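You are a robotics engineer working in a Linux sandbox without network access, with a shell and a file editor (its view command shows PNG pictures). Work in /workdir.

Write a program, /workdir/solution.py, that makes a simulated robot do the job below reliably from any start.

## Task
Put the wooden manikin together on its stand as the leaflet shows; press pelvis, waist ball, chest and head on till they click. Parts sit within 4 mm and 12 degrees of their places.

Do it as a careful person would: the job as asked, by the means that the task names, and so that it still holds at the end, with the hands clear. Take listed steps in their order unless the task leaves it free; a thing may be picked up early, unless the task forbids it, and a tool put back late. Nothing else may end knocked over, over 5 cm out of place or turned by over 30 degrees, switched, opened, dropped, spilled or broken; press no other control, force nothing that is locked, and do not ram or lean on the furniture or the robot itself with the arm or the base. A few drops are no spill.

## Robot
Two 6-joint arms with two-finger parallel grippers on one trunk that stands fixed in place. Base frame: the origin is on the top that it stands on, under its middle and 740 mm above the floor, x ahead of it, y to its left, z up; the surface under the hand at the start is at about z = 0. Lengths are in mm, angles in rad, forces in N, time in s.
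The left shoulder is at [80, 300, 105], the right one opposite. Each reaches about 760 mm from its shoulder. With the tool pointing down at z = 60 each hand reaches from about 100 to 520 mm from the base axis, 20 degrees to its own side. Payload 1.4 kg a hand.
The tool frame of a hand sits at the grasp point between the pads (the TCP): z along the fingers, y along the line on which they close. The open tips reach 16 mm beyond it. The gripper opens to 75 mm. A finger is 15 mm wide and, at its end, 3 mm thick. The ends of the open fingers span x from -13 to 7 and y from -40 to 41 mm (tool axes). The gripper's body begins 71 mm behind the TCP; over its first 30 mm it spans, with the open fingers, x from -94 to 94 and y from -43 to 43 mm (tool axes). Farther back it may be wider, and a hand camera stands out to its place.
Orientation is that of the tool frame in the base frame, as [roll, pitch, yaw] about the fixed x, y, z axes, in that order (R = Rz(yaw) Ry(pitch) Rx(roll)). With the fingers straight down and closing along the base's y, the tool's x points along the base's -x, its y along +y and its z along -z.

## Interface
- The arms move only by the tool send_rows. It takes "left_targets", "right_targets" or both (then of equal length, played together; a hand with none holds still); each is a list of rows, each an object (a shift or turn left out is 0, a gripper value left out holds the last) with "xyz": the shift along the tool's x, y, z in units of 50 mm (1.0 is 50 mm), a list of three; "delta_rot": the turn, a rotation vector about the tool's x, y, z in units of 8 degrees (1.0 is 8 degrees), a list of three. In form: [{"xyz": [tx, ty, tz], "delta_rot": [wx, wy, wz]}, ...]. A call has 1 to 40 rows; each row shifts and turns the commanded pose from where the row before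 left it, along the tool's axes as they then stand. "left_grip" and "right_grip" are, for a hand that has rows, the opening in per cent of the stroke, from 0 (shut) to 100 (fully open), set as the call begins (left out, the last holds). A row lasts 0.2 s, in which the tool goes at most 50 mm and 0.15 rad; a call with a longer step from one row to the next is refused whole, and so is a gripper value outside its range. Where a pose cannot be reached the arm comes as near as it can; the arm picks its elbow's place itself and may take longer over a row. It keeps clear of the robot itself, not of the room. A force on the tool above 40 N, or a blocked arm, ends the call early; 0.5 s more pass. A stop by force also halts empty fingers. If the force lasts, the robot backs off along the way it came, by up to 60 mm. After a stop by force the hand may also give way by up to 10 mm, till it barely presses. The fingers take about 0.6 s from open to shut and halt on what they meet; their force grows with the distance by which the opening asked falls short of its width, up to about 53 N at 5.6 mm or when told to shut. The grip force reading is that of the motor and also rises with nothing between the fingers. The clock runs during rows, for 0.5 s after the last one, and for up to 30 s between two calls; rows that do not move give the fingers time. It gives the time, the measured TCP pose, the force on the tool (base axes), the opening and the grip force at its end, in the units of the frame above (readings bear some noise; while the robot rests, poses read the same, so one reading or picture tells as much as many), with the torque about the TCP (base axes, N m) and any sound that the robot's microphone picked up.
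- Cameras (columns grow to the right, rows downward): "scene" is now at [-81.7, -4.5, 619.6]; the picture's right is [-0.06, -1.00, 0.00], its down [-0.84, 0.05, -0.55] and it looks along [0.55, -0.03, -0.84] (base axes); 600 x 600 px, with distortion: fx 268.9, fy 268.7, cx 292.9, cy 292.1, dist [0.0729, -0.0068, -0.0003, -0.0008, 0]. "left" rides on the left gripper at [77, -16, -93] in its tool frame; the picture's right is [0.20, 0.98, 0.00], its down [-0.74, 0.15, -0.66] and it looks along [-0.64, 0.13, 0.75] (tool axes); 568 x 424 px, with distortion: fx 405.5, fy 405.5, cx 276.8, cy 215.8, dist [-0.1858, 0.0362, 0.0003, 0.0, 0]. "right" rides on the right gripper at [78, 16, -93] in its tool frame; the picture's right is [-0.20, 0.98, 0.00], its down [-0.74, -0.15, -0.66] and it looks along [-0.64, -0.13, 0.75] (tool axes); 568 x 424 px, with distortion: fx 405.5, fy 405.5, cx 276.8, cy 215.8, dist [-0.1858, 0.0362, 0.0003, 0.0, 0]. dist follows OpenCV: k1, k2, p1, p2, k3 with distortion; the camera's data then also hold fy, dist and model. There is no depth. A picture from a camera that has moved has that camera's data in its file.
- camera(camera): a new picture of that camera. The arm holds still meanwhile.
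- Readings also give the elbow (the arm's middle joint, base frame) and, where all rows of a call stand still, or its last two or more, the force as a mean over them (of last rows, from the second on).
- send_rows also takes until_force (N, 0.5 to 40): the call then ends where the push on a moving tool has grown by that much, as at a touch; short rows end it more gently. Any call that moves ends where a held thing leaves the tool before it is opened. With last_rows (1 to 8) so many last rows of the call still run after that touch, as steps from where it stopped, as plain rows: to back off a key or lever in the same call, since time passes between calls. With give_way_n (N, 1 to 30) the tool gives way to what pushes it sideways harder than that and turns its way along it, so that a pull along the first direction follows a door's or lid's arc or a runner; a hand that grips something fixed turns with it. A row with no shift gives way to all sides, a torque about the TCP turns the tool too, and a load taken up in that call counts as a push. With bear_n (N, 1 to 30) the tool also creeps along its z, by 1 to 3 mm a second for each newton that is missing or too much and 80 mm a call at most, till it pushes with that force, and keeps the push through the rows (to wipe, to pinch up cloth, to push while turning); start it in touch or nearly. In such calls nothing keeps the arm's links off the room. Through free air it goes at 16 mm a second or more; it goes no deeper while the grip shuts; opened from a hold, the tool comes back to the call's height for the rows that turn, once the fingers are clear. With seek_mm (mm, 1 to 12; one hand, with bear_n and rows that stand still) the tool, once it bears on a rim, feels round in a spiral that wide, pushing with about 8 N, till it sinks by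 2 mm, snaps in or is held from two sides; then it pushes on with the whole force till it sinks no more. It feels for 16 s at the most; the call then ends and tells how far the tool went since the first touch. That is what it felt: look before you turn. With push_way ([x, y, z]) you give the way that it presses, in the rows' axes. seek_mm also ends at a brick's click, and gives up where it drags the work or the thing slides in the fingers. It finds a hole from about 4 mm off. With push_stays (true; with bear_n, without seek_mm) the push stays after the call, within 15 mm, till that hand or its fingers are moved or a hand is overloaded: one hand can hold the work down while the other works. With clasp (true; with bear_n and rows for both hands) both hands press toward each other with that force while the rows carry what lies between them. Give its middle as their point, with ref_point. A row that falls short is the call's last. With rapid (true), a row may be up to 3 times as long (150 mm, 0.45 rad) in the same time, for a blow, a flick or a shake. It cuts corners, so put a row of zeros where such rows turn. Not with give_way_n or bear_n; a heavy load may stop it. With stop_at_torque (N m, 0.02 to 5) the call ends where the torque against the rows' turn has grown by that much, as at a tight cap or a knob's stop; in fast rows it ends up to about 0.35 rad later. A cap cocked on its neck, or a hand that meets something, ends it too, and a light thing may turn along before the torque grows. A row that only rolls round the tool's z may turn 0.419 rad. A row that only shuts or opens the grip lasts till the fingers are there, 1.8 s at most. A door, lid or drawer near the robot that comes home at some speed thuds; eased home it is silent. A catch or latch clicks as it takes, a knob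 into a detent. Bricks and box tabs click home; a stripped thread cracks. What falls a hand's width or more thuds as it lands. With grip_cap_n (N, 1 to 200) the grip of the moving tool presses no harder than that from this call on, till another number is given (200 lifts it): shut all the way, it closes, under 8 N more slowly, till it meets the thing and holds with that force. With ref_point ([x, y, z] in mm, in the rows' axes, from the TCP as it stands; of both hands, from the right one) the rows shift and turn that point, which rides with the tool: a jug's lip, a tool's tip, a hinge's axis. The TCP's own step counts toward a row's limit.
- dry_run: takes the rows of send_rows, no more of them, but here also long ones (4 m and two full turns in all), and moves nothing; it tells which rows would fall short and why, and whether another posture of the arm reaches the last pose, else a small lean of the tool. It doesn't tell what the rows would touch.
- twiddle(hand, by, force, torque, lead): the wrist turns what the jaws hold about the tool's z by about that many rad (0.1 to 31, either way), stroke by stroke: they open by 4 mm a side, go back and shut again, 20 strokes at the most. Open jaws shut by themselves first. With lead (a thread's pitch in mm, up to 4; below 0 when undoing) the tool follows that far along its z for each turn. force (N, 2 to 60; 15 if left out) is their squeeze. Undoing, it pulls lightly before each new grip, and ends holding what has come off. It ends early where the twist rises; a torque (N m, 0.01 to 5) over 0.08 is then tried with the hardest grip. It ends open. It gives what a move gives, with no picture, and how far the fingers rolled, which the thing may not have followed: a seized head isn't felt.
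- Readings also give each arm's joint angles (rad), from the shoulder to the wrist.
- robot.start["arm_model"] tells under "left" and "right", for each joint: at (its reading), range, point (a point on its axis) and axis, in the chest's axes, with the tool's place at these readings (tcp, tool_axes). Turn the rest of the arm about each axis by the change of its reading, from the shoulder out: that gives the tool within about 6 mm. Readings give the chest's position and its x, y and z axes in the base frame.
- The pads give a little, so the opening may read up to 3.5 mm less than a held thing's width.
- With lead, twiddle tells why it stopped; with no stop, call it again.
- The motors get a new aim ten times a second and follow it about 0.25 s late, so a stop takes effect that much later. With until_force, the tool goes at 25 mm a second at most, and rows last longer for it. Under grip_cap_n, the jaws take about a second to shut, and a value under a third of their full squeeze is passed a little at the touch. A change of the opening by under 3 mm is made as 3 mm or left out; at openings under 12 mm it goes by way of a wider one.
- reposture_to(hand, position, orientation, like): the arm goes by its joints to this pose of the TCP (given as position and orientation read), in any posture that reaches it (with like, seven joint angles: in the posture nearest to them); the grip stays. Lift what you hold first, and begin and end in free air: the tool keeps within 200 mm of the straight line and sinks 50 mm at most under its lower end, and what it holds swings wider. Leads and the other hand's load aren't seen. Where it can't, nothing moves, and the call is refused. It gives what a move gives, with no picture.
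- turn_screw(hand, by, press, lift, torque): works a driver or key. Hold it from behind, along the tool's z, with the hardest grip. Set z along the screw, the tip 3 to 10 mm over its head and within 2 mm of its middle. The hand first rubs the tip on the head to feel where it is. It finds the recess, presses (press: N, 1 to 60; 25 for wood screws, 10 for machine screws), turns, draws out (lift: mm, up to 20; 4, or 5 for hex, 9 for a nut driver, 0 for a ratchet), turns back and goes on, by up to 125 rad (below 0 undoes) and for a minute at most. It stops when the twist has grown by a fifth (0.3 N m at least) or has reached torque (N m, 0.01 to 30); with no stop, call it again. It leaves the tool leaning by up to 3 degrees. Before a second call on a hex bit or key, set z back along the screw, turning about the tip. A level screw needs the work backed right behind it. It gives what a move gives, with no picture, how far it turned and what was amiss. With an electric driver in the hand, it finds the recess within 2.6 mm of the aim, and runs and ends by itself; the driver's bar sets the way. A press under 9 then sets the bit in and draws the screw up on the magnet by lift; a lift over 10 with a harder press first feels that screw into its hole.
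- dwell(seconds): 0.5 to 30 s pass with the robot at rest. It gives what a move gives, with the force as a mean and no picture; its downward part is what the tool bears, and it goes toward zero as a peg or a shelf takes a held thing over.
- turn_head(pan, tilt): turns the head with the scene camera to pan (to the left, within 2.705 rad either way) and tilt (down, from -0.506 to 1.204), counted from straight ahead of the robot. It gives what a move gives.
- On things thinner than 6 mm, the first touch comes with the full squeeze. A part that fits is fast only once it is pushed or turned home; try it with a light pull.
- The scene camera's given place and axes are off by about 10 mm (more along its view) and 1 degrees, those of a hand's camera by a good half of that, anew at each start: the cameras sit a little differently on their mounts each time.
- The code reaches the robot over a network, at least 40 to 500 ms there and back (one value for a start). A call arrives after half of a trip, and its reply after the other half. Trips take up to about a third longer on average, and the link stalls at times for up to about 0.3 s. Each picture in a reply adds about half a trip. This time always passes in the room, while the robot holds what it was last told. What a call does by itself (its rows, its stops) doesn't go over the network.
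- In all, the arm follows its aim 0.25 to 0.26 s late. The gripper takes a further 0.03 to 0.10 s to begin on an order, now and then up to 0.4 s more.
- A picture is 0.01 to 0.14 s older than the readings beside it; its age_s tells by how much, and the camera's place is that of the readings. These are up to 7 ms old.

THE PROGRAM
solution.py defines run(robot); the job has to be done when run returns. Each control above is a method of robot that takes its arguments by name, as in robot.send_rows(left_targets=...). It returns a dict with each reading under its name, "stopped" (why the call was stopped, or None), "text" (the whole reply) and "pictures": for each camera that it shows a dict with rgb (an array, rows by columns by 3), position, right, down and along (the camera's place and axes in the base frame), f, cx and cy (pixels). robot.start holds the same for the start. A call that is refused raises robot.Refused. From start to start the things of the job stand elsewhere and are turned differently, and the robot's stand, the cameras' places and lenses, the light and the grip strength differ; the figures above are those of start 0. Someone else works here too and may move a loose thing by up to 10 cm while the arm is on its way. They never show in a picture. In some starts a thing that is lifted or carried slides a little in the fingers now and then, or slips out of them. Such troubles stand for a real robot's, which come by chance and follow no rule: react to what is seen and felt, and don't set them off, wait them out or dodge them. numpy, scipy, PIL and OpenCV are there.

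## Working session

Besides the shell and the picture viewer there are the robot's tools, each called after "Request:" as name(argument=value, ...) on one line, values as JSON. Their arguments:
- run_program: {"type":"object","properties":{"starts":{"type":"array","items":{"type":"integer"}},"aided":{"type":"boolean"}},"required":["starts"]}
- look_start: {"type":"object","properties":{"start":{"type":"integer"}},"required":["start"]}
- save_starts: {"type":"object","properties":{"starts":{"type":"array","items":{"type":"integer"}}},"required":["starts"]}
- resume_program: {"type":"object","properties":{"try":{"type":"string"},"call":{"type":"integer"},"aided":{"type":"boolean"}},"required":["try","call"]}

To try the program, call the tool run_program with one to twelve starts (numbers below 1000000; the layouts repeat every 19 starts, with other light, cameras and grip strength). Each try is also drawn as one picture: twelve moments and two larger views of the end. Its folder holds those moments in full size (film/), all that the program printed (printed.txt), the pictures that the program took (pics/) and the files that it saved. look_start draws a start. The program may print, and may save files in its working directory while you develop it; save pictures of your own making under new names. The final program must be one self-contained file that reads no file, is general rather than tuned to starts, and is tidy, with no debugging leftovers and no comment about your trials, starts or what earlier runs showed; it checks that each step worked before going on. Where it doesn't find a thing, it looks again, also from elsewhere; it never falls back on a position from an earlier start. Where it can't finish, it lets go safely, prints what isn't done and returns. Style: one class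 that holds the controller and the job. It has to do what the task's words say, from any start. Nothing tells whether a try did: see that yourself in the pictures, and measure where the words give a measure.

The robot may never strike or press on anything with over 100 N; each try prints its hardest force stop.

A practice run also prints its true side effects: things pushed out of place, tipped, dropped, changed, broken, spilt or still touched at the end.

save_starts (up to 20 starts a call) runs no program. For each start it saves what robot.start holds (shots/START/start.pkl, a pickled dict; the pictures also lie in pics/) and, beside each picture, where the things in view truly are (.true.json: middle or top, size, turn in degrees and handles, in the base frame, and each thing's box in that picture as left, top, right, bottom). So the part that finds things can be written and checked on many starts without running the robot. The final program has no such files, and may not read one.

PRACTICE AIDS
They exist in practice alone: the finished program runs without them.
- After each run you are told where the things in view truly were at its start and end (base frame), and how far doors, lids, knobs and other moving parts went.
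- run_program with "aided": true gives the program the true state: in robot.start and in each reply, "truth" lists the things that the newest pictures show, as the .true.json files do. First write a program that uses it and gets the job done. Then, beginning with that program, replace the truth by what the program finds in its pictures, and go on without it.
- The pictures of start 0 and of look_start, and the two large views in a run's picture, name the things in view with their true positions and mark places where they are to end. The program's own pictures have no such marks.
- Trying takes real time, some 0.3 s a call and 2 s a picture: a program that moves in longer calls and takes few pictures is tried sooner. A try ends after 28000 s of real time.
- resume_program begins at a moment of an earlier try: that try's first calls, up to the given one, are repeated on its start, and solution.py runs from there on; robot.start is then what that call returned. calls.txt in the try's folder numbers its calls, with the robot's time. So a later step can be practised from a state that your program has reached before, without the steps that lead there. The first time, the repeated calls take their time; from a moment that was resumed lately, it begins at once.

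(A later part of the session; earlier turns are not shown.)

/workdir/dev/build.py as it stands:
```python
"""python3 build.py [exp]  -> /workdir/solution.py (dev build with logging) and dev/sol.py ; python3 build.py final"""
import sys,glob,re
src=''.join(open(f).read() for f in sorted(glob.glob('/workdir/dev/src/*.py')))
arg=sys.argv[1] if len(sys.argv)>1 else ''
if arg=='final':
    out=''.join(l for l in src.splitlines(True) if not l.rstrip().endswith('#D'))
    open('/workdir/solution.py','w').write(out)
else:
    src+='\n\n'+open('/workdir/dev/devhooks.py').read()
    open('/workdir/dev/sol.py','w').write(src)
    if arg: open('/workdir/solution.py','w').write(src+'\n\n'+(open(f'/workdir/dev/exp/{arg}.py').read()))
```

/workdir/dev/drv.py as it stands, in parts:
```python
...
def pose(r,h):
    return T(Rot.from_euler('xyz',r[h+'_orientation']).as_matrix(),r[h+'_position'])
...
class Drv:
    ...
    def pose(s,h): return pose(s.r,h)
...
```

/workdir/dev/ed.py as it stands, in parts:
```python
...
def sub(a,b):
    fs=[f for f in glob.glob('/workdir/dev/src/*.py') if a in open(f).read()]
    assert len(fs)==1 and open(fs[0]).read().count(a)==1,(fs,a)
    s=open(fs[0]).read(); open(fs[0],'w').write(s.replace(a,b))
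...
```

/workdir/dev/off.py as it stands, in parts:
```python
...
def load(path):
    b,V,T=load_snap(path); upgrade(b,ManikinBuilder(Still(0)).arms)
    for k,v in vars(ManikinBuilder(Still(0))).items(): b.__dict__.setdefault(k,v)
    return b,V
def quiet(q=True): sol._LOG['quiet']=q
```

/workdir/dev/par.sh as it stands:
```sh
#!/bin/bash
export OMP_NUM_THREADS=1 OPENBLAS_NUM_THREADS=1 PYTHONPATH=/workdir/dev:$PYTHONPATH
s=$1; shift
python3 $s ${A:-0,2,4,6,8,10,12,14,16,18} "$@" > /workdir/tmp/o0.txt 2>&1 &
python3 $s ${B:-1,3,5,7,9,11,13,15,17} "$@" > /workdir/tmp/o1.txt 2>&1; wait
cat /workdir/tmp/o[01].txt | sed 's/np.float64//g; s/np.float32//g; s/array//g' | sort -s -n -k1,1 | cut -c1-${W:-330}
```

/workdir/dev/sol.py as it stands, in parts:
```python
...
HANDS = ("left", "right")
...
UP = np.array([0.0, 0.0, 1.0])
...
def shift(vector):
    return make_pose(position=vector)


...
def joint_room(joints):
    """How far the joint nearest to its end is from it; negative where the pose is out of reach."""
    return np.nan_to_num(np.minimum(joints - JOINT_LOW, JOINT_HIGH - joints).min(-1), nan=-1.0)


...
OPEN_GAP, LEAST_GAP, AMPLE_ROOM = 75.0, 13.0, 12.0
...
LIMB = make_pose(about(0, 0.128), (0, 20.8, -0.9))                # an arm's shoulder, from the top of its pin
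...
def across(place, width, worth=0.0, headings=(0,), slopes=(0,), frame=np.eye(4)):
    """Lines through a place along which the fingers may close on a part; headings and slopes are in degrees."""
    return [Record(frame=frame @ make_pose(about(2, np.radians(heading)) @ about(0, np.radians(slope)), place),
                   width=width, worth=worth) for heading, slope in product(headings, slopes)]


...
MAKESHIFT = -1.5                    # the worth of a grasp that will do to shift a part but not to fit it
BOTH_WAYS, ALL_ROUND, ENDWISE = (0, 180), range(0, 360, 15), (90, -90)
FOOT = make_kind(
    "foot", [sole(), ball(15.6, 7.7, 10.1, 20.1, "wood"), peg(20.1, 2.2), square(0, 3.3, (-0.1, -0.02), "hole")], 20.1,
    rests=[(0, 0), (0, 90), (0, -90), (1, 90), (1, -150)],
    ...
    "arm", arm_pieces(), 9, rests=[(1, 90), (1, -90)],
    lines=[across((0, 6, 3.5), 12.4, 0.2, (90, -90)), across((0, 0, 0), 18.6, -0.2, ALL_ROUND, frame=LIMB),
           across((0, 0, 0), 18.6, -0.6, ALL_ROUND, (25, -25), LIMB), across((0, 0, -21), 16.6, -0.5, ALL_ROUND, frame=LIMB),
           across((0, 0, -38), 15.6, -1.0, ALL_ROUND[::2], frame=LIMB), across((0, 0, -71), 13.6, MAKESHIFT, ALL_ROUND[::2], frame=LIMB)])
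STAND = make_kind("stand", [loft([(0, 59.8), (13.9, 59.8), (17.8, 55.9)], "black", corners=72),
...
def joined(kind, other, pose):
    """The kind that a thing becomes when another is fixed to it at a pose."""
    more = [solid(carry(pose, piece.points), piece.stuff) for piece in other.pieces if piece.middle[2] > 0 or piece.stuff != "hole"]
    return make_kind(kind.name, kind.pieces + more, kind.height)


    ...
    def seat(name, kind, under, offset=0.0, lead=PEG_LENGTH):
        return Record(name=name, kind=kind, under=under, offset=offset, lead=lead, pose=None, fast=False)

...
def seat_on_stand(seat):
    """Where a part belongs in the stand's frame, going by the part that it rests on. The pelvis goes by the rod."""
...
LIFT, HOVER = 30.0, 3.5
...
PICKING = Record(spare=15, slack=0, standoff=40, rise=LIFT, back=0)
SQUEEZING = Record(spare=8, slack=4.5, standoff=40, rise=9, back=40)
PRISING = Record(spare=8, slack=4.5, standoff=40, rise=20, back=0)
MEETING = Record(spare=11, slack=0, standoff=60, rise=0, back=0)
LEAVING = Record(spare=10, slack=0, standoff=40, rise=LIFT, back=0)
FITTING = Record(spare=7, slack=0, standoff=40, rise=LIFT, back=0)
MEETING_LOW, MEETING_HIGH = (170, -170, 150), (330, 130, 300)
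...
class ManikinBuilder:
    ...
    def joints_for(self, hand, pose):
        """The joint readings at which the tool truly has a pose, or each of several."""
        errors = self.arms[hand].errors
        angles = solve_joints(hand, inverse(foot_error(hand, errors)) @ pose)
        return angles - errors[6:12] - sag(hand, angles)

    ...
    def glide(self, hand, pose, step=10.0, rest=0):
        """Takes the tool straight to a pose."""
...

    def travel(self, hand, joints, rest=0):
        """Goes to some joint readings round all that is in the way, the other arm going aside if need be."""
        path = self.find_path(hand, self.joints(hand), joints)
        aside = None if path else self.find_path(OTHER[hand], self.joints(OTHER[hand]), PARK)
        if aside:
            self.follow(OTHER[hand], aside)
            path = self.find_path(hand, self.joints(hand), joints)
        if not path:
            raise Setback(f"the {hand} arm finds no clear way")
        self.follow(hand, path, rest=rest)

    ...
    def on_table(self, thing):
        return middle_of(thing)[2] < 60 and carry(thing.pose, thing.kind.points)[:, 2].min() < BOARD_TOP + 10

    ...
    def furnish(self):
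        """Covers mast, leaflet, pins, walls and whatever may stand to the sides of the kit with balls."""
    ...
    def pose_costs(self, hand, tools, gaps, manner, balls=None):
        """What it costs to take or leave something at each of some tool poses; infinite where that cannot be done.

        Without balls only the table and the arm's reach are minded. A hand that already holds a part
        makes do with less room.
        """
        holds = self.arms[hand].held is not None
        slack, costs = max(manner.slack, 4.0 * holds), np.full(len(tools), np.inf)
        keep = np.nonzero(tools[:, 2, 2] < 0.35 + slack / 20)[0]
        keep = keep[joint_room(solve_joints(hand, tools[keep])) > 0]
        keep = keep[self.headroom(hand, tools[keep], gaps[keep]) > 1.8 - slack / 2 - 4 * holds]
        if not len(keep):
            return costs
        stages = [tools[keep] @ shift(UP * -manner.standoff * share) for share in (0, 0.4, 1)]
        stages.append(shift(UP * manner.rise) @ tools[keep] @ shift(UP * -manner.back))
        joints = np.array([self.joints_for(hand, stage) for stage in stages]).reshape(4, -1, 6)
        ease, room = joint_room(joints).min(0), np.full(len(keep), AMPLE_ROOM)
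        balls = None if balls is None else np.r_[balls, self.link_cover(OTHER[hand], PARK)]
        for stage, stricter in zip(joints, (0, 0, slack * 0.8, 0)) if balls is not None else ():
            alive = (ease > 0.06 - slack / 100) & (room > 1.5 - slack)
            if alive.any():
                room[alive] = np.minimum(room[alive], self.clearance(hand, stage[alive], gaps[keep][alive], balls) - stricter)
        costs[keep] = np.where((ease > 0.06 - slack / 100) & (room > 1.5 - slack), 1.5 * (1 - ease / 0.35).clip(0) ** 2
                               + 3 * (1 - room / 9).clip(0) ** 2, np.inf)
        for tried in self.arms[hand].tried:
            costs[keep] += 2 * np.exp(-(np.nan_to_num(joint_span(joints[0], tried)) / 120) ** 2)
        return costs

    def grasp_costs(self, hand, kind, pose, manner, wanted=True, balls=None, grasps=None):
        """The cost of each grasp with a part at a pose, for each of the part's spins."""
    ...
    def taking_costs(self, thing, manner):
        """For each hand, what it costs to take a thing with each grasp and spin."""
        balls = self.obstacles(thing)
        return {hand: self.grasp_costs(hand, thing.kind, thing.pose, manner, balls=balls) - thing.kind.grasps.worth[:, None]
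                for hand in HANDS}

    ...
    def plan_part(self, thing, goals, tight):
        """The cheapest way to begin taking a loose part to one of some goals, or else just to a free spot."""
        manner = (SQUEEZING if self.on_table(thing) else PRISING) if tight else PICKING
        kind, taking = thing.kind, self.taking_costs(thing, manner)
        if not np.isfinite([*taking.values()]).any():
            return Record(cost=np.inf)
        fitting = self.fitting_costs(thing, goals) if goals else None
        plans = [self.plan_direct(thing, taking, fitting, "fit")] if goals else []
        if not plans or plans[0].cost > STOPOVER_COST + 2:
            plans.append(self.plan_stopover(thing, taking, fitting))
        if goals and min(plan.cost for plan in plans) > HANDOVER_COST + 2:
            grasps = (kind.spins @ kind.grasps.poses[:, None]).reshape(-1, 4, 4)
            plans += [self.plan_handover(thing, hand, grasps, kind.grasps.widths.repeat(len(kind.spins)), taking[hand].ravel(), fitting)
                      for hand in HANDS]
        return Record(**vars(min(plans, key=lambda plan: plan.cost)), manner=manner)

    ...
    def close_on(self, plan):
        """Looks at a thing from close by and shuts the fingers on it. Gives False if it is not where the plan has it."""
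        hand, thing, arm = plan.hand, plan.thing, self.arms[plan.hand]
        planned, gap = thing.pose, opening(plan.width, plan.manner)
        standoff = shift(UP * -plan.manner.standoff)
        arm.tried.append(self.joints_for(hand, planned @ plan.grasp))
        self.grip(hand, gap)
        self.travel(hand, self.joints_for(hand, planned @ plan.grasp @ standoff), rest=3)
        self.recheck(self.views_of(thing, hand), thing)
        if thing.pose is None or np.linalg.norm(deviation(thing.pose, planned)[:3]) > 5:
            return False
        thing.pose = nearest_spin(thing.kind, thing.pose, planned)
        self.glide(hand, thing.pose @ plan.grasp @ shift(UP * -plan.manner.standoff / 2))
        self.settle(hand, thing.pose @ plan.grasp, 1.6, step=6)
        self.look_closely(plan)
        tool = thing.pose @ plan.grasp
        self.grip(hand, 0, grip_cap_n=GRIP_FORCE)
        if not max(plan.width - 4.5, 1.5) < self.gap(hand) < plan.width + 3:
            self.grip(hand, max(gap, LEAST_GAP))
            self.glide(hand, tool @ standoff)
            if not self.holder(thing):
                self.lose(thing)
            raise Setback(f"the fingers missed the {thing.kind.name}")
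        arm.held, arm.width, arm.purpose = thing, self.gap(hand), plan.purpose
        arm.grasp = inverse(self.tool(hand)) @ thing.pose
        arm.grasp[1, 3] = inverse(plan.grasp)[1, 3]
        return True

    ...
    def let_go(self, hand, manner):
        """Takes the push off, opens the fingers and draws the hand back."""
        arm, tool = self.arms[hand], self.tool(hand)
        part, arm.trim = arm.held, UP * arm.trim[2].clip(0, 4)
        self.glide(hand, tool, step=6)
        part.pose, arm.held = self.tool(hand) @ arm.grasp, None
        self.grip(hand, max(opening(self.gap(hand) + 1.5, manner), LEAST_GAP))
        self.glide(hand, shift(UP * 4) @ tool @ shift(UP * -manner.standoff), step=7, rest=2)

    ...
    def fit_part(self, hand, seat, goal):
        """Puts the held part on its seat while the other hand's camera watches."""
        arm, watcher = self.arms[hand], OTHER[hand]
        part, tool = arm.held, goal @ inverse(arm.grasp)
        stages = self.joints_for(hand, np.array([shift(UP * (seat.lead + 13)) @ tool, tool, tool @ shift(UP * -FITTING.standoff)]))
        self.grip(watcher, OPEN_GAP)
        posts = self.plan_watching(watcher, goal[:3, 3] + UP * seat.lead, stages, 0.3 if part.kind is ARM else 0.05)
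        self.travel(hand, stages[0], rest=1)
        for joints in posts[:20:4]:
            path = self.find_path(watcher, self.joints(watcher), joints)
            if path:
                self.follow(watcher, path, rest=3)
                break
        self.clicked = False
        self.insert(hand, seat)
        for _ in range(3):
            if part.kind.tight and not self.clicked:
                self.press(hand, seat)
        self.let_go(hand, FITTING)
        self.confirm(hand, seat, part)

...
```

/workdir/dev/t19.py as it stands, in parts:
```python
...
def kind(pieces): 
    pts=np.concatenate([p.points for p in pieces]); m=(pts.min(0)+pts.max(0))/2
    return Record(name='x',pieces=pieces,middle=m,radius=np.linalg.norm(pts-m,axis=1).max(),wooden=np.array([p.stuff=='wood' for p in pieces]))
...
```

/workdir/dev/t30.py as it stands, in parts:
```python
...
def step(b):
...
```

```bash
cd /workdir/dev; cat ed.py; cat > /tmp/e.py <<'E'
from ed import *
sub('''    lines=[across((0, 6, 3.5), 12.4, 0.2, (90, -90)), across((0, 0, 0), 18.6, -0.2, ALL_ROUND, frame=LIMB),
           across((0, 0, 0), 18.6, -0.6, ALL_ROUND, (25, -25), LIMB), across((0, 0, -21), 16.6, -0.5, ALL_ROUND, frame=LIMB),
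           across((0, 0, -38), 15.6, -1.0, ALL_ROUND[::2], frame=LIMB), across((0, 0, -71), 13.6, MAKESHIFT, ALL_ROUND[::2], frame=LIMB)])''',
'''    lines=[across((0, 6, 3.5), 12.4, 0.2, (90, -90)), across((0, 0, 0), 18.6, -0.2, FORE_AND_AFT[4:-4], (0, 12, -12), LIMB),
           across((0, 0, 0), 18.6, -0.6, FORE_AND_AFT[4:-4], (24, -24), LIMB),
           across((0, 0, -21), 16.6, -0.6, [*FORE_AND_AFT, *BOTH_WAYS], frame=LIMB),
           across((0, 0, -34), 15.8, -1.2, [*FORE_AND_AFT, *BOTH_WAYS], frame=LIMB),
           across((0, 0, -71), 13.6, MAKESHIFT, ALL_ROUND[::2], frame=LIMB)])''')
sub('''BOTH_WAYS, ALL_ROUND, ENDWISE = (0, 180), range(0, 360, 15), (90, -90)
''','''BOTH_WAYS, ALL_ROUND, ENDWISE = (0, 180), range(0, 360, 15), (90, -90)
FORE_AND_AFT = [way * heading for heading in range(50, 131, 8) for way in (1, -1)]
''')
sub('''PRISING = Record(spare=8, slack=4.5, standoff=40, rise=20, back=0)
''','''UNHOOKING = Record(spare=9, slack=0, standoff=40, rise=20, back=0)
PRISING = Record(spare=8, slack=4.5, standoff=40, rise=20, back=0)
''')
sub('''FITTING = Record(spare=7, slack=0, standoff=40, rise=LIFT, back=0)''','''FITTING = Record(spare=7, slack=0, standoff=40, rise=22, back=0)''')
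sub('''for share in (0, 0.4, 1)]
''','''for share in (0, 0.5, 1)]
''')
sub('''        ease, room = joint_room(joints).min(0), np.full(len(keep), AMPLE_ROOM)
''','''        ease, room = (joint_room(joints) + np.c_[[0, 0.03, 0.1, 0]]).min(0), np.full(len(keep), AMPLE_ROOM)
''')
sub('''        return {hand: self.grasp_costs(hand, thing.kind, thing.pose, manner, balls=balls) - thing.kind.grasps.worth[:, None]
                for hand in HANDS}''','''        grasps = thing.kind.grasps
        return {hand: self.grasp_costs(hand, thing.kind, thing.pose, manner, grasps.fit | self.on_table(thing), balls)
                - grasps.worth[:, None] for hand in HANDS}''')
sub('''        manner = (SQUEEZING if self.on_table(thing) else PRISING) if tight else PICKING
''','''        manner = ((UNHOOKING, PRISING), (PICKING, SQUEEZING))[int(self.on_table(thing))][tight]
''')
sub('''    def travel(self, hand, joints, rest=0):''','''    def standing_off(self, hand, tool, manner):
        """The pose from which the tool comes straight on to another: as far back as is wanted and within reach."""
        poses = tool @ shift(np.outer(np.linspace(0.3, 1, 8) * -manner.standoff, UP))
        return poses[np.nonzero(joint_room(self.joints_for(hand, poses)) > 0.02)[0].max(initial=0)]

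    def travel(self, hand, joints, rest=0):''')
sub('''        standoff = shift(UP * -plan.manner.standoff)
        arm.tried''','''        arm.tried''')
sub('''self.joints_for(hand, planned @ plan.grasp @ standoff), rest=3)''','''self.joints_for(hand, self.standing_off(hand, planned @ plan.grasp, plan.manner)), rest=3)''')
sub('''        self.glide(hand, thing.pose @ plan.grasp @ shift(UP * -plan.manner.standoff / 2))
''','''        self.glide(hand, thing.pose @ plan.grasp @ shift(UP * -plan.manner.standoff * 0.45))
''')
sub('''            self.glide(hand, tool @ standoff)
''','''            self.glide(hand, self.standing_off(hand, tool, plan.manner))
''')
sub('''        self.glide(hand, shift(UP * 4) @ tool @ shift(UP * -manner.standoff), step=7, rest=2)''','''        self.glide(hand, self.standing_off(hand, shift(UP * 4) @ tool, manner), step=7, rest=2)''')
sub('''np.array([shift(UP * (seat.lead + 13)) @ tool, tool, tool @ shift(UP * -FITTING.standoff)]))''','''np.array([shift(UP * FITTING.rise) @ tool, tool, self.standing_off(hand, tool, FITTING)]))''')
E
./r /tmp/e.py; python3 build.py main; cat > /tmp/v3.py <<'E'
from off import *
import t30
quiet()
def prep(n):
    b,_=load(f'/workdir/tmp/lay_{n}.pkl'); b.furnish()
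    for s in b.seats[:9]:
        s.pose=seat_on_stand(s); t=next(t for t in b.things if t.kind is s.kind); b.things.remove(t); b.figure.kind=joined(b.figure.kind,s.kind,s.pose)
    return b
for n in [int(a) for a in sys.argv[1].split(',')]:
    b=prep(n); out=[]; t0=time.time()
    for _ in range(2):
        try: p=t30.step(b); out.append((p.hand,p.purpose,p.manner.spare,round(p.cost,1),float(p.width),(p.thing.pose@p.grasp)[:3,2].round(2)))
        except Setback as e: out.append(str(e))
    print(n,b.figure.pose[:2,3].round(),out,round(time.time()-t0))
E
time W=230 ./par.sh /tmp/v3.py
```

```text
import glob
def sub(a,b):
    fs=[f for f in glob.glob('/workdir/dev/src/*.py') if a in open(f).read()]
    assert len(fs)==1 and open(fs[0]).read().count(a)==1,(fs,a)
    s=open(fs[0]).read(); open(fs[0],'w').write(s.replace(a,b))
def func(name,new,indent='    '):
    """replace a whole def"""
    import re
    pat=re.compile(r'^'+indent+'def '+name+r'\(.*?(?=^(?:'+indent+r'def |'+indent+r'# -----|\S)|\Z)',re.S|re.M)
    fs=[f for f in glob.glob('/workdir/dev/src/*.py') if pat.search(open(f).read())]
    assert len(fs)==1,(fs,name)
    s=open(fs[0]).read(); m=pat.search(s); old=m.group(0); tail=old[len(old.rstrip('\n')):]
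    open(fs[0],'w').write(s[:m.start()]+(new.strip('\n')+tail if new else '')+s[m.end():])
0 [333. -49.] [('left', 'fit', 9, (2.9), 18.6, ([ 0.09, -0.74, -0.66])), ('right', 'fit', 9, (3.6), 18.6, ([ 0.25,  0.71, -0.66]))] 9
1 [ 324. -143.] [('left', 'fit', 9, (2.1), 18.6, ([-0.02, -0.86, -0.51])), ('right', 'fit', 9, (5.7), 18.6, ([ 0.33,  0.51, -0.79]))] 9
2 [271.  12.] [('right', 'fit', 9, (2.7), 18.6, ([ 0.12,  0.74, -0.66])), ('left', 'fit', 9, (3.5), 18.6, ([ 0.22, -0.65, -0.73]))] 10
3 [330. -41.] [('left', 'fit', 9, (2.6), 18.6, ([ 0.1 , -0.74, -0.66])), ('right', 'fit', 9, (3.6), 18.6, ([ 0.24,  0.71, -0.66]))] 9
4 [ 337. -142.] [('left', 'fit', 9, (2.1), 18.6, ([-0.01, -0.86, -0.51])), ('right', 'fit', 9, (5.8), 18.6, ([ 0.34,  0.59, -0.73]))] 8
5 [345. -44.] [('left', 'fit', 9, (3.2), 18.6, ([ 0.2 , -0.79, -0.58])), ('right', 'fit', 9, (3.9), 18.6, ([ 0.25,  0.71, -0.66]))] 8
6 [336. -40.] [('left', 'fit', 9, (2.7), 18.6, ([ 0.11, -0.74, -0.66])), ('right', 'fit', 9, (3.7), 18.6, ([ 0.23,  0.72, -0.66]))] 8
7 [344. -41.] [('left', 'fit', 9, (3.1), 18.6, ([ 0.2 , -0.79, -0.58])), ('right', 'fit', 9, (3.7), 18.6, ([ 0.24,  0.71, -0.66]))] 8
8 [297. -88.] [('left', 'fit', 9, (2.3), 18.6, ([ 0.09, -0.81, -0.58])), ('right', 'fit', 9, (5.3), 18.6, ([ 0.33,  0.68, -0.66]))] 9
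9 [ 324. -193.] [('left', 'fit', 9, (2.2), 18.6, ([-0.02, -0.86, -0.51])), ('right', 'fit', 9, (10.2), 15.8, ([ 0.48,  0.73, -0.49]))] 8
10 [333.   4.] [('right', 'fit', 9, (2.8), 18.6, ([ 0.13,  0.74, -0.66])), ('left', 'fit', 9, (3.4), 18.6, ([ 0.21, -0.72, -0.66]))] 9
11 [ 343. -143.] [('left', 'fit', 9, (2.2), 18.6, ([-0.02, -0.86, -0.51])), ('right', 'fit', 9, (9.6), 15.8, ([ 0.35,  0.73, -0.59]))] 8
12 [330. -39.] [('left', 'fit', 9, (2.7), 18.6, ([ 0.11, -0.74, -0.66])), ('right', 'fit', 9, (3.6), 18.6, ([ 0.24,  0.71, -0.66]))] 8
13 [ 333. -134.] [('left', 'fit', 9, (2.1), 18.6, ([ 0.01, -0.86, -0.51])), ('right', 'fit', 9, (6.3), 18.6, ([ 0.32,  0.61, -0.73]))] 8
14 [338. -47.] [('left', 'fit', 9, (3.3), 18.6, ([ 0.19, -0.79, -0.58])), ('right', 'fit', 9, (3.6), 18.6, ([ 0.25,  0.71, -0.66]))] 9
15 [ 327. -142.] [('left', 'fit', 9, (2.1), 18.6, ([-0.02, -0.86, -0.51])), ('right', 'fit', 9, (5.9), 18.6, ([ 0.33,  0.6 , -0.73]))] 8
16 [334. -88.] [('left', 'fit', 9, (2.2), 18.6, ([ 0.09, -0.81, -0.58])), ('right', 'fit', 9, (4.6), 18.6, ([ 0.33,  0.68, -0.66]))] 8
17 [273.  12.] [('right', 'fit', 9, (2.8), 18.6, ([ 0.12,  0.74, -0.66])), ('left', 'fit', 9, (3.2), 18.6, ([ 0.13, -0.67, -0.74]))] 10
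18 [ 331. -141.] [('left', 'fit', 9, (2.1), 18.6, ([-0.02, -0.86, -0.51])), ('right', 'fit', 9, (5.8), 18.6, ([ 0.34,  0.6 , -0.73]))] 8
real	3m8.513s
user	5m45.088s
sys	0m5.647s
```

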